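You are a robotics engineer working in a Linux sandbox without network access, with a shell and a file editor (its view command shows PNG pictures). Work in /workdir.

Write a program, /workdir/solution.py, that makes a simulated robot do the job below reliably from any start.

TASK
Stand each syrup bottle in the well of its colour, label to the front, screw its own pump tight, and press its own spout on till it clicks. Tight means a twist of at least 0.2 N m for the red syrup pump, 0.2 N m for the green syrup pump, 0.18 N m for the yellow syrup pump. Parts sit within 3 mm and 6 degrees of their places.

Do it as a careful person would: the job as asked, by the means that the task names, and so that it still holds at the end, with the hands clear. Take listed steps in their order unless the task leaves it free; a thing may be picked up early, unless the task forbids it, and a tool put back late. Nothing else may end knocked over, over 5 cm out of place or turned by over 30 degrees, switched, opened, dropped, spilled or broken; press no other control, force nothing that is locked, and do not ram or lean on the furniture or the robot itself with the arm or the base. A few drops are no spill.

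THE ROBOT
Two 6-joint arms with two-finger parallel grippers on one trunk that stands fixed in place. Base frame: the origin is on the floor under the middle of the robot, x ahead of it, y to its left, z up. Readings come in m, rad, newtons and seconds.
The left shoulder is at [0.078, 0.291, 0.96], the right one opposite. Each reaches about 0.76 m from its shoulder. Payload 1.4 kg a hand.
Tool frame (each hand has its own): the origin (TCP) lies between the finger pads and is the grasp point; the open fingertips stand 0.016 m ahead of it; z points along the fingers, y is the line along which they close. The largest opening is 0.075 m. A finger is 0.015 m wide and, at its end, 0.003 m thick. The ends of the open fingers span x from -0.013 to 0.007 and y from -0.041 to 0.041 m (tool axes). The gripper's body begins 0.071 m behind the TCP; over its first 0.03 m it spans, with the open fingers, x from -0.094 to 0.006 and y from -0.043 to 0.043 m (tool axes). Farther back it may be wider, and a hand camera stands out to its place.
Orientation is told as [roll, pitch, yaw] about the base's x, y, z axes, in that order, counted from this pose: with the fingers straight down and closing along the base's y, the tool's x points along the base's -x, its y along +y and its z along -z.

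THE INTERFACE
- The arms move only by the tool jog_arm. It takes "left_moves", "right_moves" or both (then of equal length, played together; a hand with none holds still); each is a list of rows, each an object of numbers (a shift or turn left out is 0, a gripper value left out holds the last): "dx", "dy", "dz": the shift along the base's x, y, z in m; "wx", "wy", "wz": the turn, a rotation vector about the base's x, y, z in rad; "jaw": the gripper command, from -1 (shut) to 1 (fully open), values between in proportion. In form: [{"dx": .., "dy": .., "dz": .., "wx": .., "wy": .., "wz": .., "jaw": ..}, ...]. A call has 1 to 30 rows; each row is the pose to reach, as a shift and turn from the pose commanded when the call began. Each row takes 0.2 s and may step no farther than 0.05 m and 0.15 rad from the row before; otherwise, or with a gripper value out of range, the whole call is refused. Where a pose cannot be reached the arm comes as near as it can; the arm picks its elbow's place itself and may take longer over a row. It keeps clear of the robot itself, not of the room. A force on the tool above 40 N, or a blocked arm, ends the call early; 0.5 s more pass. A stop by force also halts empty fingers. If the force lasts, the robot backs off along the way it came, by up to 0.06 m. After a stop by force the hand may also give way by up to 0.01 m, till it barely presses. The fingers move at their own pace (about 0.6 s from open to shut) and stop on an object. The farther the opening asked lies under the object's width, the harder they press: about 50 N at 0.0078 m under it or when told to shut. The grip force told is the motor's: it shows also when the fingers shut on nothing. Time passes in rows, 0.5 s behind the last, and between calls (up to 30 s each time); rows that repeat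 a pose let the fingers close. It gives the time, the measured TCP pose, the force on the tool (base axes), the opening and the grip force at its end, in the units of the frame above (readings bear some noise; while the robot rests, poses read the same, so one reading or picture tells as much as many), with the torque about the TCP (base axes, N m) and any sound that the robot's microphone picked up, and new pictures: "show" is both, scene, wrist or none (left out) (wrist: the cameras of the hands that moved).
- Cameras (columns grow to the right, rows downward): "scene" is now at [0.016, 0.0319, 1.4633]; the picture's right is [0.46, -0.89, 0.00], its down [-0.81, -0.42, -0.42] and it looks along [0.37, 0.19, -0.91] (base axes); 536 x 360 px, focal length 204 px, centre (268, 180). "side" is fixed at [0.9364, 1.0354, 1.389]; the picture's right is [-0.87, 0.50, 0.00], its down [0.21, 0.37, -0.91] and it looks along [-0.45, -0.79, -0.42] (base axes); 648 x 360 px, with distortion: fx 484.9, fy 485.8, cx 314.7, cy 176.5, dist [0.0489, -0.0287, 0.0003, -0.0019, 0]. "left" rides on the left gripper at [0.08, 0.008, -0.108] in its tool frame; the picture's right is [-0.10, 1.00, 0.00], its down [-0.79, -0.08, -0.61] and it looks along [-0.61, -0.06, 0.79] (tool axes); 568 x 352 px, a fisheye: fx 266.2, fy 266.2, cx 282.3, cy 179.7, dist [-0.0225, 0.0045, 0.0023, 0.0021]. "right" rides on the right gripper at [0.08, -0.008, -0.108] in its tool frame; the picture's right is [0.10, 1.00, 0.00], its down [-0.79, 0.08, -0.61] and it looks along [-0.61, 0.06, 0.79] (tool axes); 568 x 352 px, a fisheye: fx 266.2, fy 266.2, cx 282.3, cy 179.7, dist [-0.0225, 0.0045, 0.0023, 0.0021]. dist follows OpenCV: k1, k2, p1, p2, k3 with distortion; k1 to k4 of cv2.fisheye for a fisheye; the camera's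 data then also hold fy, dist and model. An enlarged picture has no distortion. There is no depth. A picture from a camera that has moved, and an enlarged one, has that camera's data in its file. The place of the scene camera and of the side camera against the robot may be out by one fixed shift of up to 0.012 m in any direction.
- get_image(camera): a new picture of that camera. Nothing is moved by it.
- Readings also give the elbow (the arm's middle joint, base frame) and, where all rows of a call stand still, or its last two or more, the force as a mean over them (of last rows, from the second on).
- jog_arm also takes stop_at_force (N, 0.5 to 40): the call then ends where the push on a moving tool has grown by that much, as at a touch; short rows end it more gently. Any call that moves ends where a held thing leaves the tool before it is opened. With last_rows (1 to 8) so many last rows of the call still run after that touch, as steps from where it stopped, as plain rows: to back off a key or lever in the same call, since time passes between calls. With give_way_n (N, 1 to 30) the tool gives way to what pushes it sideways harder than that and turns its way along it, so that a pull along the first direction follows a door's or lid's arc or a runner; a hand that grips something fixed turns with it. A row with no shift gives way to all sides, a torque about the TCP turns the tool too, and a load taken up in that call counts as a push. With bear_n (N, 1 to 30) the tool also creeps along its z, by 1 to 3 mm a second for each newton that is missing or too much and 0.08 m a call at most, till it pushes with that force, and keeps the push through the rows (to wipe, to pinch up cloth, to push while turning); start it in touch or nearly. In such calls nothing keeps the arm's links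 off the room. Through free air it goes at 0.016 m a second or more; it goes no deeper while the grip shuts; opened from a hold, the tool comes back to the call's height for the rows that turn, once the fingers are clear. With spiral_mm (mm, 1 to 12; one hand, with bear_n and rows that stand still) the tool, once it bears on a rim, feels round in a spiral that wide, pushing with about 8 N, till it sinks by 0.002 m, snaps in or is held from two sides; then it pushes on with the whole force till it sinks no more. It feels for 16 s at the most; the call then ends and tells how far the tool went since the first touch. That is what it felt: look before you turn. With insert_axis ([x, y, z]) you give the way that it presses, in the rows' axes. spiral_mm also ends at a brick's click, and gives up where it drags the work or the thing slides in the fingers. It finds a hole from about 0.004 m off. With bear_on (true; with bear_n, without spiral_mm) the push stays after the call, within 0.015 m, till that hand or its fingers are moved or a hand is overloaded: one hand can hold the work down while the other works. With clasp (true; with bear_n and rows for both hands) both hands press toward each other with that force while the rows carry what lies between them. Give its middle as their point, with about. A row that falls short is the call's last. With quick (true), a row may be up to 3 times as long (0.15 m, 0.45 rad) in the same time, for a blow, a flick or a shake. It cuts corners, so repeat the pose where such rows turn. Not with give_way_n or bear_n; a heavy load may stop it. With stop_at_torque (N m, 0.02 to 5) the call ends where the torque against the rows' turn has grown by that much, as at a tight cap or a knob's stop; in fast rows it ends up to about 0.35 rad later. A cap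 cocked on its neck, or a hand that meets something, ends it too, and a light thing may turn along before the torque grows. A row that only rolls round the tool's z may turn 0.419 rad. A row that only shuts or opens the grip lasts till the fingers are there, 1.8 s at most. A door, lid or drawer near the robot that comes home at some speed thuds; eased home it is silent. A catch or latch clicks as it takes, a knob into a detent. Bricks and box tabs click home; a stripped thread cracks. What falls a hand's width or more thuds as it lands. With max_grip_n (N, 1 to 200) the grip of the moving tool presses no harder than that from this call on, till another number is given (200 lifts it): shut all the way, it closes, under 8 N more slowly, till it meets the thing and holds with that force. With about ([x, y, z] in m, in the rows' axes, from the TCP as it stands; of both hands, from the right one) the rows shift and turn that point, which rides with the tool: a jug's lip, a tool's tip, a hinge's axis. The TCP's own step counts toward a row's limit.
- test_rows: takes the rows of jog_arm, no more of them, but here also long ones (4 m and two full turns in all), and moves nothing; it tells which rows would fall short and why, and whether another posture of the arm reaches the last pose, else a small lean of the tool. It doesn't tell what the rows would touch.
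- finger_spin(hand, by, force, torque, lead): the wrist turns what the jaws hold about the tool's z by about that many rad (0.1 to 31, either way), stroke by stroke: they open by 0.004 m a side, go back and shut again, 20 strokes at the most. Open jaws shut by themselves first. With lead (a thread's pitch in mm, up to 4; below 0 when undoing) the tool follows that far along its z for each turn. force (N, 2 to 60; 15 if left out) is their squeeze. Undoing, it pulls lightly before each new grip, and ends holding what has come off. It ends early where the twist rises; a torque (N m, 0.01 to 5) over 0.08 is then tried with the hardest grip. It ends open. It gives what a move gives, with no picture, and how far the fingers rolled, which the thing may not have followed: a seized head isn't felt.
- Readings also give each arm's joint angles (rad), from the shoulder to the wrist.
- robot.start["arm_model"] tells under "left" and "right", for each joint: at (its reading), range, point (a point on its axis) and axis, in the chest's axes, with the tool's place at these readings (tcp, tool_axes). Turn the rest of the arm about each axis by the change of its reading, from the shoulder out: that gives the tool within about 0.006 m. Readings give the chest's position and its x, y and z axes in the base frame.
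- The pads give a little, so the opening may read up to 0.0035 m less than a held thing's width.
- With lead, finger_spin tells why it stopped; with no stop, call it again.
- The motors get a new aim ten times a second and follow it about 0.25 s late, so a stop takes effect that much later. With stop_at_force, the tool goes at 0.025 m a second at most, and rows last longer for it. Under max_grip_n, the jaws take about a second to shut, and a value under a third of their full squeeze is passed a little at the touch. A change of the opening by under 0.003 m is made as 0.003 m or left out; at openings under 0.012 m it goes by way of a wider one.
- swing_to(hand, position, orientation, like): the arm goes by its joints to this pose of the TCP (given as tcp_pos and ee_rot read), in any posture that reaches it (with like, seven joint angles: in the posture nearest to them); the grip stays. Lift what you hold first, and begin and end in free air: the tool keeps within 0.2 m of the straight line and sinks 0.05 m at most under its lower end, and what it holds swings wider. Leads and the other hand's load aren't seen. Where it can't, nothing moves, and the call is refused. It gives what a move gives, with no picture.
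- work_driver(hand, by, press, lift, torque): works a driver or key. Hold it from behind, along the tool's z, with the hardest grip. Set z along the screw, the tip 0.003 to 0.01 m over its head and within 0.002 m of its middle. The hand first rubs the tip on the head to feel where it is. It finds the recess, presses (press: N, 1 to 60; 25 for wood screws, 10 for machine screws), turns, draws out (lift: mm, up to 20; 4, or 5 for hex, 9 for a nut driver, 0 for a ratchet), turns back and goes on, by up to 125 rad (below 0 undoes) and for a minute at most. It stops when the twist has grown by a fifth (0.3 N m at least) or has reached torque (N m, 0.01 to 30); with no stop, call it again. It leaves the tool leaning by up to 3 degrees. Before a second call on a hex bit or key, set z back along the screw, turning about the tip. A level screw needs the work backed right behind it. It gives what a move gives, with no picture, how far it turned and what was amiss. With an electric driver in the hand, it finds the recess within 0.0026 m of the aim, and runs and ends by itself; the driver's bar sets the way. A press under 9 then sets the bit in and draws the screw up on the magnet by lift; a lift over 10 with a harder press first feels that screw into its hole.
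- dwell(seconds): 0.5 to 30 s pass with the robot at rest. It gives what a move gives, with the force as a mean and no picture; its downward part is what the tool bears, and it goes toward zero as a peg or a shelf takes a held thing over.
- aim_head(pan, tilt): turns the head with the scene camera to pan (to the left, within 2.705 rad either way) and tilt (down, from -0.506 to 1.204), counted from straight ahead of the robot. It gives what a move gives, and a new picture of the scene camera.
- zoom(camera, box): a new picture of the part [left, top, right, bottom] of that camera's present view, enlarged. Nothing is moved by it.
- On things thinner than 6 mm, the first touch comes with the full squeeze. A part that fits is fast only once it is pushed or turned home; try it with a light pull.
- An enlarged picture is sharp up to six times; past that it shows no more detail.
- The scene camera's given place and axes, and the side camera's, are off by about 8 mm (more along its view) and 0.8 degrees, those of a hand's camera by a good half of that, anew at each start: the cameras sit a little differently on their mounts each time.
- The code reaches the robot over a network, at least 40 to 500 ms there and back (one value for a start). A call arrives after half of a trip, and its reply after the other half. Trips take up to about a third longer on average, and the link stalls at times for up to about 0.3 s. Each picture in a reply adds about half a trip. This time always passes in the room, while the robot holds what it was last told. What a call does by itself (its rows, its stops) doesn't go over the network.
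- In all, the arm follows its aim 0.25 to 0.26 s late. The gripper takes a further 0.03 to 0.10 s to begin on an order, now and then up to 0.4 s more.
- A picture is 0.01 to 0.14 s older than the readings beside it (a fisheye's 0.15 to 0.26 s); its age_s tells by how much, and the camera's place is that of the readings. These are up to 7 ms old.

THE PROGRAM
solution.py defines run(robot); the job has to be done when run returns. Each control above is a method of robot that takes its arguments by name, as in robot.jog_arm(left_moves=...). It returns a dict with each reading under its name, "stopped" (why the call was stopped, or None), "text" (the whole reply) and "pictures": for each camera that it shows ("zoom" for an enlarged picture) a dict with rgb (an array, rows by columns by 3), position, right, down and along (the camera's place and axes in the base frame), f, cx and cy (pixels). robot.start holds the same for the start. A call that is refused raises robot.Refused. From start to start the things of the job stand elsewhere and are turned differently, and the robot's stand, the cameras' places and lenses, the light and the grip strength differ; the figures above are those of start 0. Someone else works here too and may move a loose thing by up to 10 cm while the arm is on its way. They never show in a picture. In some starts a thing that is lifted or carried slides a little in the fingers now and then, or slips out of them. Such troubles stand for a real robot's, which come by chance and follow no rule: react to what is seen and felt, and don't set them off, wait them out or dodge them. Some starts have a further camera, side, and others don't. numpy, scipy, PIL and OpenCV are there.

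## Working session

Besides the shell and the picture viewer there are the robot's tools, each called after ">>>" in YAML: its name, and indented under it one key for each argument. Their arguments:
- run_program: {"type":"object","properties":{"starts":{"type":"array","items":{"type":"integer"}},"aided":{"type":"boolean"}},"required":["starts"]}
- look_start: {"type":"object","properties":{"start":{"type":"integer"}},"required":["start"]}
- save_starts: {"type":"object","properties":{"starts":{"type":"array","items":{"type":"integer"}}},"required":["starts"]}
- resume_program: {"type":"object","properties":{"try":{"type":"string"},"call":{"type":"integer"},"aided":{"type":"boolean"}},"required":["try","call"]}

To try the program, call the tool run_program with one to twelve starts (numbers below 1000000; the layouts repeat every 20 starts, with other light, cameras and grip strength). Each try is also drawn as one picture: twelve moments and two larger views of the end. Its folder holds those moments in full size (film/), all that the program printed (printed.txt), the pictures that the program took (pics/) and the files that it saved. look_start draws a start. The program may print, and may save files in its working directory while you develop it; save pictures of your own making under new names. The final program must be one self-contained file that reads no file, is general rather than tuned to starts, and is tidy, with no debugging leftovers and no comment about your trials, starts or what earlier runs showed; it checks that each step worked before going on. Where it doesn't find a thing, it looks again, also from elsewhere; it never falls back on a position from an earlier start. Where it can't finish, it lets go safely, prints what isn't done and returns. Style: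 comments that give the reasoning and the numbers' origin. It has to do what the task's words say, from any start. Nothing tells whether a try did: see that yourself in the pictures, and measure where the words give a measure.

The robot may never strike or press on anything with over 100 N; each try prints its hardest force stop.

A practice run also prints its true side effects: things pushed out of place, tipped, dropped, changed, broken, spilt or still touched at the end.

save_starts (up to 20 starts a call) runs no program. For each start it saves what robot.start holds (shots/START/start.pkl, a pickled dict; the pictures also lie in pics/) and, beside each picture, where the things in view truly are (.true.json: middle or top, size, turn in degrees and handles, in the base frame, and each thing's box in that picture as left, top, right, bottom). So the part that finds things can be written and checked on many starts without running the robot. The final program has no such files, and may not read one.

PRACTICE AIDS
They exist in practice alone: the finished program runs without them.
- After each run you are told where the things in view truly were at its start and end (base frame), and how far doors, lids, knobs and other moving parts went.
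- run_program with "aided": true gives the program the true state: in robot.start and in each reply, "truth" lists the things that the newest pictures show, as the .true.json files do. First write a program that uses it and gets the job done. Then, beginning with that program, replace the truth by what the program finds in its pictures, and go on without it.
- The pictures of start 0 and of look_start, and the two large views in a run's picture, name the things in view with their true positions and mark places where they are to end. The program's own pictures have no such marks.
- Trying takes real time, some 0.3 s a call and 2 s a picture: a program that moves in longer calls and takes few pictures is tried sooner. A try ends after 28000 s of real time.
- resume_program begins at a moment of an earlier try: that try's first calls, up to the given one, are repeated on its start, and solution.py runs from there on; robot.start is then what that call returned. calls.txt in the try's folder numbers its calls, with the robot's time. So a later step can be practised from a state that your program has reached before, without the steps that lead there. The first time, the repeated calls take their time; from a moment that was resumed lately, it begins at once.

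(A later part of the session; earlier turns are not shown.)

```bash
cd /workdir; cat src/h_hands.py src/i_skills.py
```

```text
# ---------------------------------------------------------------- looking, taking and carrying

GOOD = 0.4      # the share of an outline that must lie on edges in a hand's picture
SQUEEZE = 45    # N


class Lost(Setback):
    """A thing is not where it was thought to be."""

    def __init__(self, thing):
        super().__init__(f"{thing} is not where it was")
        self.thing = thing


class Hands:
    """Both arms at work among the things. One works at a time, while the other is parked."""

    def __init__(self, robot, bench):
        self.bench = bench
        self.arms = [Arm(robot, side) for side in ("left", "right")]
        self.doubted = None     # a thing that seemed to have moved at the last first look

    def travel(self, arm, goal, pace=30 * MM, **options):
        path = route(arm, goal, self.bench.columns(), arm.balls(options.get("opening", 0)))
        if arm.move(path, pace, **options):
            raise Setback(f"{arm} has met something on its way")

    def park(self, arm):
        """Takes an arm out of the head's view; a load stays upright and over the table."""
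        side = np.sign(arm.base[1])
        home = frame([0.22, 0.5 * side, 1.0], hand_axes(40 * DEG * side, 15 * DEG))
        if arm.load:
            kept = upright((0, 0, 0), -azimuth_of(inverse(arm.hold))) @ inverse(arm.hold)
            home = frame([0.38, 0.38 * side, 1.03], kept[:3, :3])
        if apart(arm.pose, home)[0] > 0.05:
            self.travel(arm, home, 45 * MM)

    def back_off(self, arm):
        """Gets clear of whatever the hand or its load is at."""
        if arm.load:
            if arm.load.seat:
                arm.move([raised(arm.pose, KINDS[arm.load.kind].lift)], 8 * MM)
                arm.load.seat = None
        elif arm.at:
            arm.grip(KINDS[arm.at.kind].width + GAP)
            arm.at = None
            arm.move([backed(arm.pose, LOOK_BACK)], 15 * MM)

    def calibrate(self, arm):
        """Finds how the hand's camera sits, from where it sees its own fingers."""
        arm.move([frame([0.34, 0.28 * np.sign(arm.base[1]), 0.99], hand_axes(0, 5 * DEG))])
        free = freedom(0.4 * DEG, 0.4 * DEG, 4 * MM, 4 * MM, arm.camera[:3, 3])
        poses = []
        for opening in (60 * MM, 40 * MM):
            arm.grip(opening)
            shape = finger_shape(arm.opening)
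            view = arm.view(carry(arm.pose, np.vstack([p.points for p in shape[::2]])), 14 * MM)
            view.open[:] = 1
            fit = view.find(shape, inverse(arm.camera), free)
            poses += [fit.pose] * int(fit.score > GOOD)
        if poses:
            arm.camera = inverse(nudged(poses[0], offset(poses[0], poses[-1]) / 2))

    def check_load(self, arm, view):
        """Measures how the load lies in the fingers."""
        load = arm.load
        # Against a thing of its own colour the load has no edges to go by.
        shape = load.shape + [p for other in self.bench.standing for p in placed(
            [p for p in other.shape if p.paint == load.colour and other.kind == "pump"],
            inverse(arm.load_pose) @ other.pose, "cover", 20)]
        # Between flat pads a thing can slide and swing, but hardly shift or lean sideways. A
        # seat holds a thin tube or stem upright. Only a slide takes it farther than the first try.
        swung = 0.5 * DEG if load.seat and load.kind != "bottle" else 2.5 * DEG
        yaw = {"bottle": DEG, "pump": 0, "spout": 3 * DEG}[load.kind]
        fits = []
        for wider in (1, 3):
            free = freedom((0.6 * DEG, wider * swung), wider * yaw, (wider * 2.5 * MM, 0.6 * MM),
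                           wider * 2.5 * MM, KINDS[load.kind].pads * UP, azimuth_of(inverse(arm.hold)))
            fits.append(view.find(shape, inverse(arm.camera) @ arm.hold, free, wider * 3000))
            if fits[-1].score > 0.7:
                break
        fit = max(fits, key=lambda fit: fit.merit)
        if fit.score < GOOD:
            raise Setback(f"{load} is not seen in the fingers")
        arm.hold = arm.camera @ fit.pose

    def picture(self, arm, things, margin):
        """A view of these things and of the load, which is measured and then masked."""
        spots = [thing.spots for thing in things]
        view = arm.view(np.vstack(spots + ([carry(arm.load_pose, arm.load.points)] if arm.load else [])),
                        margin)
        if arm.load:
            self.check_load(arm, view)
            view.hide(arm.load.shape, inverse(arm.camera) @ arm.hold, 2 * MM)
        return view

    def sight(self, arm, group, margin, lean, yaw, across, height, tries):
        """Locates the hand against a group of things; gives the pose at which it seemed to be."""
        view, guide = self.picture(arm, group, margin), group[0]
        middle = carry(inverse(guide.pose), np.mean([thing.middle for thing in group], axis=0))
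        free = freedom(lean, yaw * (guide.kind != "pump"), across, height, middle)
        fit = self.bench.fit(view, group, free, tries)
        if fit.score < GOOD:
            raise Lost(guide)
        arm.locate(guide.pose @ inverse(fit.pose) @ inverse(arm.camera))
        return view.eye @ fit.pose

    def first_look(self, arm, thing):
        """After a long way the reading may be out by 25 mm and 6 degrees, and the head by as much."""
        base, error = thing.base, arm.error
        wider = 1.8 if self.doubted is base else 1
        doubted, self.doubted = self.doubted, base
        seen = self.sight(arm, self.bench.group(base), wider * 40 * MM, 2.5 * DEG, 4 * DEG,
                          wider * 12 * MM, 8 * MM, int(wider * 15000))
        # A greater jump may mean that the thing has been moved against the others.
        if doubted is not base and apart(seen, base.pose)[0] > 32 * MM:
            arm.error = error
            raise Lost(base)
        self.doubted = None

    def look(self, arm, thing, but=None):
        """Measures where the hand is against a thing, after a short way."""
        # The stand or the rack tells the hand's turn best; a thing in it has a little play.
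        self.sight(arm, self.bench.group(thing.base, but), 22 * MM, 1.2 * DEG, 2 * DEG, 5 * MM, 5 * MM,
                   6000)
        if thing.seat:
            return self.sight(arm, [thing], 14 * MM, 0.3 * DEG, 2 * DEG, 1 * MM, 2.5 * MM, 3000)
        return thing.pose

    def inspect(self, arm, thing):
        """Measures how a thing sits in its seat, against the rest of the stand."""
        seen = self.look(arm, thing, but=thing)
        hand = inverse(thing.pose) @ arm.pose
        thing.put(level(seen), thing.seat)
        arm.locate(thing.pose @ hand)

    def draw_near(self, arm, thing, pose, spot, **options):
        """Brings the hand to a pose by a thing, and locates it there.

        The first look is taken from where the hand's error can do no harm and much is in view,
        the second from as near as the spot that matters is in view.
        """
        shifts = np.array([up * UP - back * heading(azimuth_of(pose))
                           for back in np.arange(0, 0.2, 0.02) for up in np.arange(0, 0.13, 0.02)])
        poses = np.array([frame(shift) @ pose for shift in shifts])
        balls = arm.balls(options.get("opening", 0))
        gap = gaps(self.bench.columns(), poses, balls).min(1)
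        spots = np.vstack([other.spots[::8] for other in self.bench.group(thing.base)])
        cost = (np.linalg.norm(shifts, axis=1) / 0.1 + 100 * (arm.room(poses) < 2 * DEG)
                + [10 * (1 - arm.sees(there, spot[None])) for there in poses])
        far = np.argmin(cost + np.maximum(WIDE_GAP - gap, 0) / (8 * MM)
                        - [3 * arm.sees(there, spots) for there in poses])
        near = np.argmin(cost + np.maximum(min(gap[0], 10 * MM) - gap, 0) / MM)
        self.travel(arm, poses[far], **options)
        self.first_look(arm, thing)
        self.travel(arm, poses[near], 15 * MM)
        self.look(arm, thing)
        if near:
            self.travel(arm, pose, 8 * MM)

    def approach(self, arm, thing, grip):
        """Brings the open fingers to either side of a thing."""
        def hand(distance):
            return backed(thing.pose @ grip, distance)

        self.draw_near(arm, thing, hand(LOOK_BACK), thing.middle, opening=KINDS[thing.kind].width + GAP)
        arm.at = thing
        arm.move([hand(LOOK_BACK / 2)], 15 * MM)
        self.look(arm, thing)
        if arm.move([hand(0)], 10 * MM, stop_at_force=12):
            raise Lost(thing)
        self.look(arm, thing)
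        arm.settle(hand(0), 1.5 * MM)

    def clasp(self, arm, thing):
        arm.grip(0, max_grip_n=SQUEEZE)
        if abs(arm.opening - KINDS[thing.kind].width) > 4 * MM:
            raise Setback(f"the fingers have missed {thing}")

    def take(self, arm, thing, grip):
        self.approach(arm, thing, grip)
        hold = inverse(arm.pose) @ thing.pose
        self.clasp(arm, thing)
        # The pads centre the thing and square it to themselves.
        pads = KINDS[thing.kind].pads * UP
        hold = frame(carry(hold, pads) * [1, 0, 1],
                     swing(hold[:3, 2], hold[:3, 2] * [1, 0, 1]) @ hold[:3, :3]) @ frame(-pads)
        arm.load, arm.hold = thing, hold
        thing.put(None)
        arm.move([raised(arm.pose, KINDS[thing.kind].lift)], 10 * MM)
        self.picture(arm, [], 18 * MM)

    def let_go(self, arm, pose, seat=None):
        arm.load.put(pose, seat)
        arm.at, arm.load = arm.load, None
        self.back_off(arm)
# ---------------------------------------------------------------- putting things in their places

# The pumps need 0.2 N m, the joints' friction may add 0.15 to the reading, and at about 0.9
# the stand begins to turn on the table.
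TWIST = 0.55


def set_down(hands, arm, rest):
    """Stands the load on the table or a tray, whose height it finds by touch."""
    stand = hands.bench.stand
    hover = raised(rest.pose, 40 * MM) @ inverse(arm.hold)
    hands.travel(arm, backed(hover, LOOK_BACK / 2))
    if arm.sees(arm.pose, stand.spots) > 0.4:
        hands.first_look(arm, stand)
    else:
        hands.picture(arm, [], 18 * MM)
    hands.travel(arm, raised(rest.pose, 25 * MM) @ inverse(arm.hold), 10 * MM)
    # Friction in the joints may feign one touch, but not two at the same height.
    for _ in range(6):
        height = arm.load_pose[2, 3]
        if not arm.shift((rest.pose[2, 3] - 30 * MM - height) * UP, 1.5 * MM, stop_at_force=6):
            break
        if height - arm.load_pose[2, 3] < 1.5 * MM:
            place = [*arm.load_pose[:2, 3], rest.pose[2, 3]]
            return hands.let_go(arm, upright(place, yaw_of(arm.load_pose)))
    raise Setback(f"{arm.load} finds nothing to stand on")


def into_well(hands, arm, rest):
    """Lowers a bottle into its well, one corner first.

    The well leaves less than 1 mm of play, which the arm can't hit. A leaning bottle's lowest
    corner goes in with room to spare; it is drawn into the well's corner, and there set upright.
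    """
    bottle, stand = arm.load, rest.seat

    def hand(corner, lean, inset, depth):
        """The lowest corner lies `inset` mm inside the well's corner and `depth` mm under its rim."""
        foot = corner * BOTTLE_WIDTH / 2
        leaning = turn(lean * DEG * unit(np.cross(UP, corner)))
        return (rest.pose @ frame(foot - corner * inset * MM + (WELL_DEPTH - depth * MM) * UP, leaning)
                @ frame(-foot) @ inverse(arm.hold))

    def ease(corner):
        poses = np.array([hand(corner, 13, -3, 6), hand(corner, 13, 15, -28)])
        gap = gaps(hands.bench.columns(), poses, hand_balls(arm.opening)).min()
        # A corner on the camera's side keeps the hand's tilt from growing.
        return (min(arm.room(poses).min() / (10 * DEG), gap / (10 * MM), 1)
                - 0.1 * corner @ heading(azimuth_of(inverse(arm.hold))))

    corner = max(box((-1, 1), (-1, 1), (0,)), key=ease)
    hands.draw_near(arm, stand, hand(corner, 13, 15, -28), raised(rest.pose, WELL_DEPTH)[:3, 3])
    for station in ((13, 15, -10), (13, 8.5, -3)):
        arm.move([hand(corner, *station)], 3 * MM)
        hands.look(arm, stand)
    bottle.seat = stand
    for stages in ([(13, 3.5, 1), (13, -3.4, 6.5)], [(6, -3.4, 12)], [(0, 0, 18)], [(0, 0, 33)]):
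        if arm.move([hand(corner, *stage) for stage in stages], 1.5 * MM, True, stop_at_force=12):
            break
    hands.look(arm, stand)
    distance, angle = apart(arm.load_pose, rest.pose)
    if distance > 4 * MM or angle > 5 * DEG:
        raise Setback(f"{bottle} has caught on its well")
    hands.let_go(arm, rest.pose, stand)
    hands.inspect(arm, bottle)
    if apart(bottle.pose, rest.pose)[0] > 3 * MM:
        raise Setback(f"{bottle} does not stand on the floor of its well")
    bottle.put(rest.pose, stand)
    bottle.fast = True


def into_hole(hands, arm, rest):
    """Threads a pump's tube into a bottle or the rack, and lets the collar come to rest."""
    pump, seat = arm.load, rest.seat
    mouth = BOTTLE_HEIGHT - PUMP_LOOSE if seat.kind == "bottle" else 0

    def hand(height):
        return raised(rest.pose, height) @ inverse(arm.hold)

    spot = raised(rest.pose, mouth)[:3, 3]
    hands.draw_near(arm, seat, hand(mouth + TUBE_LENGTH + 22 * MM), spot)
    arm.move([hand(mouth + TUBE_LENGTH + 8 * MM)], 3 * MM)
    if arm.sees(arm.pose, spot[None]):
        hands.look(arm, seat)
    arm.settle(hand(mouth + TUBE_LENGTH + 8 * MM), 2 * MM)
    pump.seat = seat
    # The pump's thick body enters from 30 mm on, and the collar goes over the neck from 6 mm on.
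    for height in (65 * MM, 35 * MM, 14 * MM, 9 * MM):
        if arm.move([hand(height)], 5 * MM, stop_at_force=8):
            raise Setback(f"{pump} has met something on its way into {seat}")
        hands.look(arm, seat)
    arm.settle(hand(9 * MM), 1.2 * MM)
    arm.shift(-13 * MM * UP, 1 * MM, stop_at_force=8)
    hands.look(arm, seat)
    if apart(arm.load_pose, rest.pose)[0] > 6 * MM:
        raise Setback(f"{pump} has caught on {seat}")
    hands.let_go(arm, rest.pose, seat)


def tighten(hands, pump):
    """Screws a pump down stroke by stroke, until it is low enough and bears the twist."""
    arm, tilt, first, last = best_stroke(hands.arms, pump, hands.bench.columns(pump))

    def hand(azimuth, down=0.0):
        return frame(pump.pose[:3, 3] - down * UP) @ grip_on("pump", azimuth, tilt)

    def now():
        return first + wrap(azimuth_of(arm.pose) - first)

    def sweep(end, step, down=0.0, **options):
        azimuths = np.linspace(now(), end, int(abs(end - now()) / step) + 2)[1:]
        return arm.move([hand(azimuth, down) for azimuth in azimuths], 25 * MM, **options)

    def regrip(azimuth):
        arm.grip(COLLAR_WIDTH + GAP)
        sweep(azimuth, 7 * DEG)
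        hands.inspect(arm, pump)
        arm.settle(hand(azimuth), 1.5 * MM)

    def twist_home():
        """Each 1.5 degrees past the thread's end wind the soft wrist up by about 0.18 N m."""
        for azimuth in np.arange(now(), last - 3 * DEG, -1.5 * DEG)[1:12]:
            arm.move([hand(azimuth, 1.5 * MM)], touching=True)
            if arm.torque[2] > TWIST:
                return True
        return False

    hands.approach(arm, pump, inverse(pump.pose) @ hand(first))
    # The thread takes three turns, and up to one more to catch.
    for stroke in range(int(5 * 2 * np.pi / (first - last))):
        hands.clasp(arm, pump)
        # A light push keeps the collar on the thread, which sinks by 0.7 mm a stroke at most.
        bears = sweep(last, 3.2 * DEG, 1.5 * MM, touching=True, stop_at_torque=0.25) and twist_home()
        regrip(first)
        if bears and pump.local[2, 3] < PUMP_TIGHT + 2 * MM:
            pump.local[:3, 3], pump.fast = PUMP_TIGHT * UP, True
            return hands.back_off(arm)
        if bears:
            # Stiff while still high, it is cross-threaded: turned back, it can catch anew.
            for _ in range(stroke + 2):
                regrip(last)
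                hands.clasp(arm, pump)
                sweep(first, 3.2 * DEG, touching=True)
            raise Setback(f"{pump} has jammed on its thread")
    raise Setback(f"{pump} does not come tight")


def onto_stem(hands, arm, rest):
    """Sets a spout on its stem and presses it home. It finds the stem from 1.5 mm off at most."""
    spout, pump = arm.load, rest.seat

    def hand(height):
        return raised(rest.pose, height) @ inverse(arm.hold)

    def lower(height, pace):
        arm.shift(raised(rest.pose, height)[:3, 3] - arm.load_pose[:3, 3], pace)

    def miss():
        return offset(rest.pose, arm.load_pose)

    hands.draw_near(arm, pump, hand(40 * MM), rest.pose[:3, 3])
    spout.seat = pump
    for _ in range(6):
        arm.move([hand(28 * MM)], 3 * MM)
        hands.look(arm, pump)
        # The stem's tip stands 9.7 mm over the spout's place.
        for height in (19 * MM, 12.5 * MM):
            lower(height, 2 * MM)
            hands.look(arm, pump)
        if np.linalg.norm(miss()[3:]) > 3 * DEG:
            continue
        lower(5 * MM, 1 * MM)
        arm.push(arm.command, 8)
        hands.look(arm, pump)
        if miss()[2] < 4 * MM:
            break
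    else:
        raise Setback(f"{spout} does not find its stem")
    slack, arm.sounds = arm.slack, []
    for force in range(10, 31, 4):
        arm.push(slack, force)
        if "snap" in arm.sounds or arm.force[2] > 33:
            break
    clicked = "snap" in arm.sounds
    # Without some push left, the hand would spring back and lift the bottle by the spout.
    arm.push(slack, 4)
    if not clicked:
        raise Setback(f"{spout} does not click")
    hands.let_go(arm, rest.pose, pump)
    spout.fast = True
    hands.inspect(arm, spout)
    distance, angle = apart(spout.pose, rest.pose)
    if distance > 3 * MM or angle > 6 * DEG:
        print(f"{spout} has clicked, but seems {distance / MM:.0f} mm and {angle / DEG:.0f} degrees off")
```

```bash
cd /workdir; cat src/j_job.py dev/harness.py
```

```text
# ---------------------------------------------------------------- the job

MOST_SETBACKS = 7       # for one part


class Job:
    def __init__(self, robot):
        self.robot, self.bench = robot, Bench()
        self.hands = Hands(robot, self.bench)
        self.wide = None        # the head's whole view
        self.views = None       # its enlargements, as last taken with both hands empty
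        self.lost = None

    def holder(self):
        return next((arm for arm in self.hands.arms if arm.load), None)

    def seat_of(self, part):
        under = {"pump": "bottle", "spout": "pump"}.get(part.kind)
        return self.bench.parts[under, part.colour] if under else self.bench.stand

    def head_views(self):
        """Three overlapping enlargements of the work area."""
        views = []
        for y in np.linspace(*WORK_AREA[:, 1], 5)[1:4]:
            corners = self.wide.pixels(box(WORK_AREA[:, 0], (y - 0.16, y + 0.16), (TABLE, TABLE + 0.14)))
            views.append(enlarged(self.robot, "scene", np.maximum(corners.min(0), 0),
                                  np.minimum(corners.max(0), self.wide.size)))
        return views

    def survey(self):
        """Finds every loose thing anew, as someone may have moved it."""
        bench = self.bench
        for arm in self.hands.arms:
            self.hands.park(arm)
        views = self.head_views()
        if self.holder():
            loose = [bench.stand]       # the waiting arm hides much of the rest
        else:
            loose, self.views = [thing for thing in bench.things if not thing.seat], views
        last = {thing: [Rest(thing.pose, None)] for thing in loose if thing.known}
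        for thing in last:
            if thing is self.lost or not bench.track(views, thing):
                thing.put(None)
        self.lost = None
        for thing in loose:
            if not thing.known and not bench.seek(views, thing, last.get(thing, [])):
                if thing is bench.rack and thing in last:
                    thing.put(last[thing][0].pose)      # once empty, it has no colour to go by
                elif not self.holder():
                    self.look_around(thing)
        if bench.extent is None:
            bench.extent = cv2.convexHull(np.float32([s[:2] for t in bench.standing for s in t.spots]))

    def look_around(self, thing):
        """Looks for a thing with a hand's camera, from high above and from several sides."""
        bench, hands = self.bench, self.hands
        kin = [other.middle for other in bench.standing if other.kind == thing.kind and not other.seat]
        middles = [np.array([0.47, y, TABLE]) for y in (0.35, 0.1, -0.15)]
        middles.sort(key=lambda middle: min([np.linalg.norm(middle - spot) for spot in kin], default=0))
        for middle, aside in itertools.product(middles, np.radians([-100, 100, 0])):
            arm = min(hands.arms, key=lambda arm: np.linalg.norm(arm.base - middle))
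            azimuth = bearing(arm, frame(middle)) + aside
            pose = frame(middle + 0.24 * UP - 0.17 * heading(azimuth), hand_axes(azimuth, 5 * DEG))
            if arm.room(pose[None])[0] < LEAST_ROOM:
                continue
            hands.travel(arm, pose)
            guides = [other for other in bench.standing if not other.seat and other.kind != "spout"
                      and arm.sees(pose, other.spots) > 0.7]
            if guides:
                hands.doubted = max(guides, key=lambda other: arm.sees(pose, other.spots))
                with contextlib.suppress(Lost):
                    hands.first_look(arm, hands.doubted)
            found = bench.seek([arm.view(middle + box((-0.13, 0.13), (-0.13, 0.13), (0, 0.12)), 0)], thing)
            hands.park(arm)
            if found:
                return

    def goals(self, part):
        seat = self.seat_of(part)
        if part.kind == "bottle":
            return [Rest(well(part.colour), seat)]
        if part.kind == "pump":
            return [Rest(upright(PUMP_LOOSE * UP, yaw * DEG), seat) for yaw in range(0, 360, 15)]
        # The card shows the nozzles to the front.
        return [Rest(upright(SPOUT_HOME * UP, yaw_of(inverse(seat.pose) @ self.bench.stand.pose)), seat)]

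    def rests(self, part):
        if part.kind == "pump":
            places, step = [Rest(hole, self.bench.rack) for hole in self.bench.free_holes(part)], 15
        else:
            places, step = self.bench.free_spots(self.views), 30
        return [place._replace(local=place.local @ upright((0, 0, 0), yaw * DEG))
                for place in places for yaw in range(0, 360, step)]

    def carry(self, part, goals, rests):
        """Takes a part, unless it is held already, and puts it in the next place on its way."""
        def plan():
            return next_leg(self.hands.arms, part, goals, rests, self.bench.columns(part))

        leg = plan()
        if not leg.arm.load:
            part.failed_ways.append(leg.way)
            self.hands.take(leg.arm, part, leg.grip)
            part.failed_ways.pop()
            leg = plan()
        if not leg.rest.seat:
            set_down(self.hands, leg.arm, leg.rest)
        else:
            {"bottle": into_well, "pump": into_hole, "spout": onto_stem}[part.kind](
                self.hands, leg.arm, leg.rest)

    def advance(self, part, setbacks):
        self.survey()
        if not self.bench.stand.known or not (part.known or self.holder()):
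            raise Setback(f"{part if self.bench.stand.known else self.bench.stand} is not to be seen")
        if part.kind == "pump" and part.known and part.seat is self.seat_of(part):
            tighten(self.hands, part)
        elif self.holder() and setbacks % 3 == 0:
            self.carry(part, self.rests(part), [])      # to take it afresh
        else:
            self.carry(part, self.goals(part), self.rests(part))

    def recover(self, setback):
        print(setback)
        self.lost = setback.thing.base if isinstance(setback, Lost) else None
        for arm in self.hands.arms:
            with contextlib.suppress(Setback):
                self.hands.back_off(arm)

    def put_away(self):
        """Sets down what is held, if it can be done."""
        for _ in range(3):
            if self.holder():
                try:
                    self.carry(self.holder().load, self.rests(self.holder().load), [])
                except Setback as setback:
                    self.recover(setback)

    def stage(self, kind):
        """Puts all parts of one kind in place, the far ones first, so as not to reach over any."""
        setbacks = {part: 0 for part in self.bench.things
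                    if part.kind == kind and (kind == "bottle" or self.seat_of(part).fast)}

        def turn_of(part):
            stand = self.bench.stand
            far = 0 if not stand.known else np.linalg.norm(
                (stand.pose @ well(part.colour))[:2, 3] - (0, -0.3 if kind == "pump" else 0))
            return not any(arm.load is part for arm in self.hands.arms), setbacks[part] // 2, -far

        # Each part takes up to four steps that work.
        for _ in range(len(setbacks) * (MOST_SETBACKS + 6)):
            waiting = [part for part in setbacks if not part.fast and setbacks[part] < MOST_SETBACKS]
            if not waiting:
                break
            part = min(waiting, key=turn_of)
            try:
                self.advance(part, setbacks[part])
            except Setback as setback:
                setbacks[part] += 1
                self.recover(setback)
                if setbacks[part] == MOST_SETBACKS:
                    self.put_away()

    def do(self):
        for arm in self.hands.arms:
            self.hands.calibrate(arm)
            self.hands.park(arm)
        self.wide = View(self.robot.aim_head(pan=0.2, tilt=1.0)["pictures"]["scene"])
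        self.survey()
        for kind in KINDS:
            self.stage(kind)

    def finish(self):
        self.put_away()
        for arm in self.hands.arms:
            with contextlib.suppress(Setback):
                self.hands.back_off(arm)
                self.hands.park(arm)
        undone = [str(part) for part in self.bench.parts.values() if not part.fast]
        print("Not in place: " + ", ".join(undone) if undone else "All three bottles are done.")


def run(robot):
    job = Job(robot)
    try:
        job.do()
    except (Setback, robot.Refused) as trouble:
        print(trouble)
    job.finish()


# ======== development harness (not part of the final program)
import pickle, time, traceback, os, sys
from PIL import Image
np.set_printoptions(precision=2, suppress=True, linewidth=200)
LOG = open("log.txt", "w")
TRUTH = {}
N = [0]
def log(*a): print(*a, file=LOG, flush=True)
class Spy:
    def __init__(s, robot):
        s.r = robot; s.start = robot.start; s.Refused = robot.Refused; s.t = 0
        for t in s.start.get("truth") or []: TRUTH[t["name"]] = t
    def __getattr__(s, name):
        def call(**k):
            r = getattr(s.r, name)(**k); N[0] += 1; s.t = r.get("time_s", s.t); s.last = r
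            for t in r.get("truth") or []: TRUTH[t["name"]] = t
            for h in ("left", "right"):
                if h + "_moves" in k:
                    rows = k[h + "_moves"]
                    log(f"  #{N[0]} t{s.t:.0f} {h[0]} n{len(rows)} to", np.array([rows[-1][x] for x in ("dx","dy","dz")]) * 1e3, np.array([rows[-1][x] for x in ("wx","wy","wz")]) / DEG,
                        {a: b for a, b in k.items() if "moves" not in a} or "", "at", np.array(r[h + "_tcp_pos"]) * 1e3, "w%.1f" % (r[h + "_grip_width"] * 1e3), "F", r[h + "_force"], "T", r[h + "_ft_torque"], r["stopped"] or "",
                        {a: b for a, b in r.items() if "sound" in a or "heard" in a} or "")
            return r
        return call
FITS = []
_find = View.find
def find_(self, shape, expected, free, tries=3000):
    t0 = time.process_time(); f = _find(self, shape, expected, free, tries)
    who = sys._getframe(1); name = (who.f_back.f_back.f_code.co_name if who.f_code.co_name == "fit" else who.f_code.co_name) + " " + str(who.f_locals.get("thing") or who.f_locals.get("load") or "")
    c = frame(np.vstack([p.points for p in shape if p.paint != 'cover']).mean(0)); d = inverse(expected @ c) @ f.pose @ c if f.pose is not None else np.eye(4)
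    log(f"  fit{len(FITS)} #{N[0]} {name} f{self.focal:.0f} score {f.score:.2f} shown {f.shown:.2f} m {f.merit:.2f} d", d[:3, 3] * 1e3, turn_vector(d) / DEG, "%.2fs" % (time.process_time() - t0))
    FITS.append((N[0], name, [tuple(p) for p in shape], expected, free, tries, tuple(f), np.packbits(self.open)))
    PICS[N[0]] = self.picture_
    return f
PICS = {}
_init = View.__init__
def init_(self, picture):
    _init(self, picture); self.picture_ = dict(picture, rgb=cv2.imencode(".png", picture["rgb"])[1])
View.find, View.__init__ = find_, init_
def true_pose(t):
    n = t['name']; c = np.array(t['centre']); y = (t['yaw'] + 90) * DEG
    if 'stand' in n: return upright([c[0], c[1], 0.767], y)
    if 'bottle' in n: return upright(c - [0, 0, 0.06], y)
    if 'spout' in n: return upright(c - [0, 0, 0.011] + 0.0145 * heading(y), y)
    return upright(c + [0, 0, 0.026], y)
def tell(word):
    for n, t in TRUTH.items():
        if word in n: log("  TRUE", n, t.get("centre"), t.get("yaw"), t.get("tilt"), t.get("foot_top_z"), {k: v for k, v in t.items() if k not in "name centre yaw tilt foot_top_z box size".split()} or "")
_print = print
def print(*a, **k):
    _print(*a, **k)
    if "file" not in k: log("SAID", *a)
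def traced(name, text):
    f = globals()[name]
    def g(*a, **k):
        log("STEP", name, f"#{N[0]}", text(*a)); return f(*a, **k)
    globals()[name] = g
def grip_text(arm, hand): return f"{arm.side} az {azimuth_of(hand) / DEG:.0f} tilt {np.arccos(min(1, -hand[2, 2])) / DEG:.0f}"
if "tighten" in globals():
    for n in ("set_down", "into_well", "into_hole", "onto_stem"):
        traced(n, lambda h, arm, rest: f"{arm.load} to {rest.seat} {rest.pose[:3, 3] * 1e3} " + grip_text(arm, rest.pose @ inverse(arm.hold)))
    traced("tighten", lambda h, p: str(p))
    _take, _inspect, _look = Hands.take, Hands.inspect, Hands.look
    def take_(s, arm, thing, grip):
        log("STEP take", f"#{N[0]}", thing, thing.pose[:3, 3] * 1e3, grip_text(arm, thing.pose @ grip)); return _take(s, arm, thing, grip)
    def inspect_(s, arm, thing):
        _inspect(s, arm, thing); log("SEEN", thing, thing.local[:3, 3] * 1e3, "yaw %.1f" % (yaw_of(inverse(s.bench.stand.pose) @ thing.pose) / DEG))
    def look_(s, arm, thing, but=None):
        r = _look(s, arm, thing, but); L = sys._getframe(1).f_locals
        if arm.load and "rest" in L:
            o = offset(L["rest"].pose, arm.load_pose); log("OFF", arm.load, o[:3] * 1e3, o[3:] / DEG, "F", arm.force)
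        return r
    Hands.take, Hands.inspect, Hands.look = take_, inspect_, look_
_run = globals().get("experiment") or run
def run(robot):
    try: _run(Spy(robot))
    except Exception:
        log(traceback.format_exc()); print("CRASH", traceback.format_exc()[-300:])
    finally: pickle.dump((FITS, PICS), open("fits.pkl", "wb"))
```

```bash
cd /workdir/runs; ls | tail -8; for r in 034_start40 034_start54 034_start48 034_start59; do echo == $r; grep -E "^(STEP|SAID)" $r/log.txt | cut -c1-130 | head -60; done
```

```text
032_start27
032_start28
032_start29
033_start43
034_start40
034_start48
034_start54
034_start59
== 034_start40
STEP take #19 the red bottle [439.5  431.71 734.  ] left az 8 tilt 30
STEP into_well #32 the red bottle to the stand [505.38 188.41 739.  ] left az -50 tilt 31
STEP take #54 the green bottle [536.29 362.85 734.  ] left az 8 tilt 20
STEP into_well #65 the green bottle to the stand [440.83 133.25 739.  ] left az -49 tilt 21
STEP take #86 the yellow bottle [364.74 339.08 734.  ] left az 97 tilt 20
STEP into_well #98 the yellow bottle to the stand [376.16  78.11 739.  ] left az 41 tilt 20
STEP take #119 the red pump [ 538.75 -195.13  833.  ] right az 75 tilt 65
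STEP into_hole #134 the red pump to the red bottle [505.59 188.38 853.  ] right az 70 tilt 67
SAID the red pump has caught on the red bottle
STEP into_hole #165 the red pump to the red bottle [505.59 188.4  853.  ] right az 70 tilt 67
SAID the red pump has caught on the red bottle
STEP into_hole #195 the red pump to the red bottle [505.58 188.4  853.  ] right az 70 tilt 67
STEP take #224 the green pump [ 368.54 -195.05  833.  ] right az 0 tilt 45
STEP into_hole #241 the green pump to the green bottle [440.9  133.44 853.  ] right az 40 tilt 45
STEP tighten #269 the green pump
STEP take #401 the yellow pump [ 454.01 -194.97  833.  ] right az -0 tilt 35
STEP into_hole #417 the yellow pump to the yellow bottle [375.9   78.72 853.  ] right az 40 tilt 34
SAID the yellow pump has caught on the yellow bottle
STEP into_hole #449 the yellow pump to the yellow bottle [375.89  78.75 853.  ] right az 40 tilt 34
STEP tighten #483 the yellow pump
STEP tighten #598 the red pump
STEP take #730 the red spout [ 379.8  -108.94  734.  ] left az 0 tilt 30
STEP onto_stem #744 the red spout to the red pump [505.66 188.79 878.  ] left az -49 tilt 31
SAID the stand is not where it was
STEP onto_stem #750 the red spout to the red pump [505.66 188.8  878.  ] left az -50 tilt 31
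STEP take #778 the green spout [ 477.13 -123.15  734.  ] left az -96 tilt 41
SAID the green spout is not where it was
STEP take #784 the green spout [ 477.11 -123.16  734.  ] left az -76 tilt 40
SAID the green spout is not where it was
STEP take #792 the yellow spout [ 553.07 -109.4   734.  ] right az 0 tilt 30
STEP set_down #803 the yellow spout to None [470.   0. 730.] right az 30 tilt 30
STEP take #814 the yellow spout [473.81   0.23 730.  ] left az 10 tilt 30
STEP onto_stem #826 the yellow spout to the yellow pump [375.91  78.97 878.  ] left az -70 tilt 30
STEP take #855 the green spout [ 477.11 -123.07  734.  ] left az -97 tilt 41
SAID the green spout is not where it was
STEP take #861 the green spout [ 477.14 -123.09  734.  ] right az -77 tilt 30
SAID the green spout is not where it was
STEP take #867 the green spout [ 477.12 -123.04  734.  ] right az -57 tilt 30
SAID the green spout is not where it was
STEP take #879 the green spout [ 477.06 -123.09  734.  ] left az -77 tilt 40
SAID the green spout is not where it was
STEP take #887 the green spout [ 476.95 -123.01  734.  ] left az -77 tilt 31
SAID the green spout is not where it was
SAID Not in place: the green spout
== 034_start54
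SAID the red bottle is not to be seen
SAID the red bottle is not to be seen
STEP take #73 the green bottle [553.43 398.37 734.  ] left az 3 tilt 20
STEP into_well #85 the green bottle to the stand [497.23 178.26 739.  ] left az -9 tilt 21
STEP take #118 the yellow bottle [380.98 387.72 734.  ] left az 3 tilt 30
STEP into_well #129 the yellow bottle to the stand [482.72  94.52 739.  ] left az -11 tilt 31
SAID the yellow bottle has caught on its well
STEP into_well #146 the yellow bottle to the stand [482.73  94.5  739.  ] left az -11 tilt 31
SAID the yellow bottle has caught on its well
STEP into_well #163 the yellow bottle to the stand [482.74  94.5  739.  ] left az -11 tilt 32
SAID the yellow bottle has caught on its well
STEP set_down #180 the yellow bottle to None [395.  75. 730.] left az -1 tilt 32
SAID the red bottle is not to be seen
SAID the red bottle is not to be seen
STEP take #233 the yellow bottle [393.07  73.86 730.  ] left az 1 tilt 30
STEP into_well #248 the yellow bottle to the stand [482.79  94.47 739.  ] left az -9 tilt 31
SAID the red bottle is not to be seen
SAID the red bottle is not to be seen
SAID the red bottle is not to be seen
STEP take #326 the green pump [ 411.31 -129.45  833.  ] left az -42 tilt 40
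STEP into_hole #341 the green pump to the green bottle [497.23 178.26 853.  ] left az -10 tilt 40
STEP tighten #386 the green pump
STEP take #516 the yellow pump [ 496.39 -125.73  833.  ] right az 3 tilt 45
STEP into_hole #530 the yellow pump to the yellow bottle [482.68  94.61 853.  ] right az 50 tilt 45
STEP tighten #574 the yellow pump
STEP take #722 the green spout [483.26 -40.77 734.  ] right az 2 tilt 30
STEP set_down #734 the green spout to None [370. 125. 730.] right az 80 tilt 30
STEP take #757 the green spout [369.03 125.38 730.  ] left az -99 tilt 30
STEP onto_stem #769 the green spout to the green pump [497.39 178.39 878.  ] left az 11 tilt 30
STEP take #810 the yellow spout [590.42 -34.92 734.  ] left az -16 tilt 40
STEP onto_stem #825 the yellow spout to the yellow pump [482.67  94.66 878.  ] left az -32 tilt 38
SAID Not in place: the red pump, the red bottle, the red spout
== 034_start48
STEP take #19 the yellow bottle [417.39 262.32 734.  ] left az -86 tilt 30
STEP into_well #31 the yellow bottle to the stand [522.37  93.38 739.  ] left az 25 tilt 38
SAID the yellow bottle is not seen in the fingers
STEP into_well #39 the yellow bottle to the stand [522.38  93.34 739.  ] left az 27 tilt 30
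SAID the yellow bottle is not seen in the fingers
STEP into_well #45 the yellow bottle to the stand [522.35  93.34 739.  ] left az 27 tilt 30
SAID the yellow bottle has caught on its well
STEP set_down #63 the yellow bottle to None [420. 150. 730.] left az -60 tilt 30
SAID the yellow bottle is not seen in the fingers
STEP into_well #69 the yellow bottle to the stand [521.97  93.98 739.  ] left az 25 tilt 30
SAID the yellow bottle is not seen in the fingers
STEP into_well #75 the yellow bottle to the stand [521.97  94.02 739.  ] left az 25 tilt 30
SAID the yellow bottle is not seen in the fingers
STEP set_down #81 the yellow bottle to None [420. 150. 730.] left az -60 tilt 30
STEP take #91 the green bottle [585.08 275.36 734.  ] left az 4 tilt 30
STEP set_down #104 the green bottle to None [420. 275. 734.] left az 30 tilt 31
STEP take #115 the green bottle [423.35 278.89 734.  ] left az -58 tilt 30
STEP into_well #126 the green bottle to the stand [445.43  57.02 739.  ] left az 27 tilt 30
SAID the green bottle has caught on its well
STEP into_well #144 the green bottle to the stand [445.43  57.02 739.  ] left az 28 tilt 23
SAID the green bottle is not seen in the fingers
STEP into_well #156 the green bottle to the stand [445.44  57.02 739.  ] left az 29 tilt 21
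SAID the green bottle is not seen in the fingers
STEP set_down #164 the green bottle to None [345. 125. 730.] left az 33 tilt 19
STEP take #175 the red bottle [494.49 347.23 734.  ] left az -86 tilt 20
STEP into_well #188 the red bottle to the stand [368.91  20.05 739.  ] left az 26 tilt 20
STEP take #209 the green bottle [338.14 114.21 730.  ] left az 32 tilt 20
STEP into_well #221 the green bottle to the stand [445.64  56.98 739.  ] left az 25 tilt 20
SAID the green bottle has caught on its well
STEP into_well #238 the green bottle to the stand [445.65  56.97 739.  ] left az 26 tilt 21
STEP take #259 the yellow bottle [415.87 155.2  730.  ] left az -60 tilt 20
STEP into_well #270 the yellow bottle to the stand [522.17  94.06 739.  ] left az 26 tilt 20
SAID the yellow bottle has caught on its well
STEP set_down #284 the yellow bottle to None [420. 275. 734.] left az -0 tilt 20
STEP take #295 the green pump [ 396.2  -225.75  833.  ] right az 1 tilt 35
STEP into_hole #309 the green pump to the green bottle [445.69  56.95 853.  ] right az 41 tilt 34
STEP tighten #340 the green pump
STEP take #466 the red pump [ 566.69 -221.44  833.  ] right az 2 tilt 35
STEP into_hole #480 the red pump to the red bottle [369.3   19.86 853.  ] right az 41 tilt 34
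STEP tighten #509 the red pump
STEP take #635 the green spout [ 491.55 -140.02  734.  ] right az -19 tilt 40
STEP onto_stem #647 the green spout to the green pump [445.88  56.92 878.  ] right az 96 tilt 40
STEP take #676 the red spout [ 407.1  -142.44  734.  ] right az -39 tilt 30
STEP onto_stem #688 the red spout to the red pump [369.38  19.87 878.  ] right az 76 tilt 30
SAID Not in place: the yellow pump, the yellow bottle, the yellow spout
== 034_start59
STEP take #19 the red bottle [463.34 352.26 734.  ] left az -9 tilt 30
STEP into_well #31 the red bottle to the stand [566.5  122.47 739.  ] left az -49 tilt 30
STEP take #53 the green bottle [534.02 261.82 734.  ] left az -9 tilt 30
STEP into_well #66 the green bottle to the stand [503.    66.09 739.  ] left az -49 tilt 33
STEP take #88 the yellow bottle [369.5  287.26 734.  ] left az -9 tilt 30
STEP into_well #101 the yellow bottle to the stand [439.33   9.8  739.  ] left az -48 tilt 31
SAID the yellow bottle has caught on its well
STEP into_well #119 the yellow bottle to the stand [439.29   9.78 739.  ] left az -48 tilt 31
SAID the yellow bottle has caught on its well
STEP into_well #137 the yellow bottle to the stand [439.25   9.77 739.  ] left az -49 tilt 29
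SAID the yellow bottle has caught on its well
STEP set_down #155 the yellow bottle to None [420. 175. 730.] left az -30 tilt 29
SAID the stand is not where it was
STEP into_well #161 the yellow bottle to the stand [439.19   9.8  739.  ] left az -48 tilt 29
SAID the yellow bottle has caught on its well
STEP into_well #179 the yellow bottle to the stand [439.29   9.78 739.  ] left az -49 tilt 29
STEP take #201 the red pump [ 559.21 -234.95  833.  ] right az 73 tilt 65
STEP into_hole #218 the red pump to the red bottle [566.72 122.4  853.  ] right az 11 tilt 67
SAID the stand is not where it was
STEP into_hole #224 the red pump to the red bottle [566.74 122.33 853.  ] right az 11 tilt 64
SAID the stand is not where it was
STEP into_hole #230 the red pump to the red bottle [566.76 122.34 853.  ] right az 11 tilt 64
SAID the stand is not where it was
STEP into_hole #236 the red pump to the rack [ 559.21 -234.95  833.  ] right az 57 tilt 64
SAID the red pump has slipped out of the fingers
STEP take #253 the green pump [ 389.39 -228.83  833.  ] right az -2 tilt 45
STEP into_hole #268 the green pump to the green bottle [503.02  66.09 853.  ] right az 41 tilt 45
STEP tighten #311 the green pump
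STEP take #462 the yellow pump [ 475.23 -231.86  833.  ] right az -2 tilt 35
STEP into_hole #479 the yellow pump to the yellow bottle [439.34   9.84 853.  ] right az 41 tilt 34
STEP tighten #523 the yellow pump
SAID the red pump is not to be seen
SAID the red pump is not to be seen
SAID the red pump is not to be seen
STEP take #703 the green spout [ 490.33 -150.13  734.  ] right az -2 tilt 30
STEP set_down #716 the green spout to None [370. 125. 730.] right az 31 tilt 29
STEP take #738 the green spout [377.85 124.16 730.  ] left az 49 tilt 30
STEP onto_stem #753 the green spout to the green pump [503.03  66.4  878.  ] left az -28 tilt 30
STEP take #793 the yellow spout [ 573.78 -152.72  734.  ] right az -1 tilt 30
STEP set_down #805 the yellow spout to None [370. 125. 730.] right az 31 tilt 30
STEP take #827 the yellow spout [376.44 121.68 730.  ] left az 30 tilt 30
STEP onto_stem #840 the yellow spout to the yellow pump [439.16  10.31 878.  ] left az -49 tilt 30
SAID Not in place: the red pump, the red spout
```

```bash
cd /workdir; cat dev/seg.sh; dev/seg.sh 034_start59 101 119 x | cut -c1-200 | head -60
```

```text
#!/bin/bash
# seg.sh RUN from to : the log between two call numbers
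python3 - "$@" <<'P'
import sys,re,glob
run,a,b=sys.argv[1],int(sys.argv[2]),int(sys.argv[3]); n=0
for l in open(glob.glob(f'/workdir/runs/{run}*/log.txt')[0]):
    m=re.search(r'#(\d+)',l)
    if m: n=int(m.group(1))
    if a<=n<=b and not (' track ' in l or ' seek ' in l):
        if len(sys.argv)<5: l=re.sub(r' at \[[^]]*\]','',l); l=re.sub(r' T \[[^]]*\]','',l)
        l=re.sub(r' +',' ',l.rstrip()); l=re.sub(r' \d\.\d\ds$','',l); print(l[:210])
P
 fit129 #101 check_load the yellow bottle f440 score 1.00 shown 0.88 m 0.43 d [-0.15 0.27 -0.44] [ 1.07 1.02 -0.02]
STEP into_well #101 the yellow bottle to the stand [439.33 9.8 739. ] left az -48 tilt 31
 #102 t193 l n13 to [ -10.27 -185.32 62.92] [ 2.9 -11.81 -39.63] at [374.8 103.7 917.4] w47.5 F [-0.7, -0.8, -0.6] T [-0.03, 0.02, 0.0]
 fit130 #103 check_load the yellow bottle f370 score 1.00 shown 0.88 m 0.54 d [-0.16 -0.02 0.15] [ 0.03 -0.09 -0.04]
 fit131 #103 first_look the stand f370 score 0.92 shown 0.71 m 0.86 d [5.79 3.32 0.69] [-0.22 -0.04 -0.89]
 #104 t198 l n17 to [ 73.86 -72.35 -39.13] [-0.16 0.19 -1.43] at [446.2 35.9 877.3] w47.5 F [-2.1, 0.7, 0.6] T [0.02, 0.04, 0.01]
 fit132 #105 check_load the yellow bottle f348 score 1.00 shown 0.88 m 0.56 d [-0.04 0.02 0.05] [ 0.01 -0.1 0.02]
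 fit133 #105 look the stand f348 score 0.86 shown 0.73 m 0.82 d [ 1.29 -2.23 0.6 ] [ 0.22 -0.05 0.09]
 #106 t204 l n19 to [ 14.25 -20.45 0.73] [-0.48 -0.68 0.16] at [460.6 12.7 880.6] w47.5 F [-1.4, 1.8, 0.3] T [-0.01, 0.05, 0.0]
 #107 t206 l n10 to [ 0.61 0.88 -19.77] [-0. -0. 0.31] at [461.7 14.1 860.8] w47.5 F [-0.3, -0.2, 0.1] T [0.02, 0.01, 0.0]
 fit134 #108 check_load the yellow bottle f323 score 1.00 shown 0.88 m 0.57 d [ 0.04 -0.04 0.01] [-0.04 -0.02 -0.1 ]
 fit135 #108 look the stand f323 score 0.77 shown 0.56 m 0.78 d [-0.96 1.35 0.09] [ 0.01 -0.09 0.28]
OFF the yellow bottle [20.28 -2.29 46.8 ] [ -0.8 -12.97 -0.43] F [-0.3 -0.2 0.1]
 #109 t209 l n7 to [-8.65 1.77 -7.4 ] [ 0. -0.08 0.49] at [452.5 16.6 849.6] w47.5 F [1.4, -0.6, -1.3] T [-0.01, 0.03, -0.02]
 fit136 #110 check_load the yellow bottle f344 score 1.00 shown 0.88 m 0.58 d [-0.13 -0.03 0.05] [-0.01 -0. -0.02]
 fit137 #110 look the stand f344 score 0.78 shown 0.61 m 0.79 d [ 1.16 -2.23 1.41] [ 0.08 -0.14 -0.25]
OFF the yellow bottle [11.93 2.95 34.52] [ -0.25 -12.68 0.01] F [ 1.4 -0.6 -1.3]
 #111 t214 l n17 to [-17.66 -1.47 -5.8 ] [-0.37 -0.36 -0.03] {'stop_at_force': 12} at [437.5 15.2 845.2] w47.5 F [2.1, -0.7, -2.0] T [-0.02, -0.04, 0.01]
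 #112 t218 l n20 to [10.39 -0.64 -7.68] [0.03 7. 0.03] {'stop_at_force': 12} at [451.3 12.3 843.3] w47.5 F [-1.8, 2.0, 3.1] T [-0.02, 0.03, -0.04]
 #113 t221 l n17 to [13.44 -0.83 -8.87] [0.02 6. 0.03] {'stop_at_force': 12} at [458.7 8.5 844.1] w47.5 F [0.7, 1.1, 4.0] T [-0.05, 0.09, -0.02] stopped in row 12 (left hand): the force on the tool ch
 fit138 #114 check_load the yellow bottle f363 score 1.00 shown 0.84 m 0.81 d [ 0.15 0.03 -0.11] [-0.08 0.08 -0.04]
 fit139 #114 look the stand f363 score 0.78 shown 0.56 m 0.77 d [-0.28 -0.52 -0.59] [ 0.22 0.49 -0.2 ]
OFF the yellow bottle [ 6.48 -7.65 27.61] [-2.35 -3.45 0.65] F [0.7 1.1 4. ]
SAID the yellow bottle has caught on its well
 #115 t224 l n9 to [ 0.74 0.66 45.41] [ 0.04 -0.11 0.14] at [459.9 10.6 884.4] w47.5 F [0.4, -0.8, -1.2] T [0.0, 0.02, -0.01]
 #116 t228 l n15 to [-58.98 371.27 141.15] [ 0.63 3.4 47.63] at [ 400.5 382.3 1029.7] w47.5 F [-1.7, -0.4, -0.6] T [-0.02, 0.01, 0.02]
STEP into_well #119 the yellow bottle to the stand [439.29 9.78 739. ] left az -48 tilt 31
```

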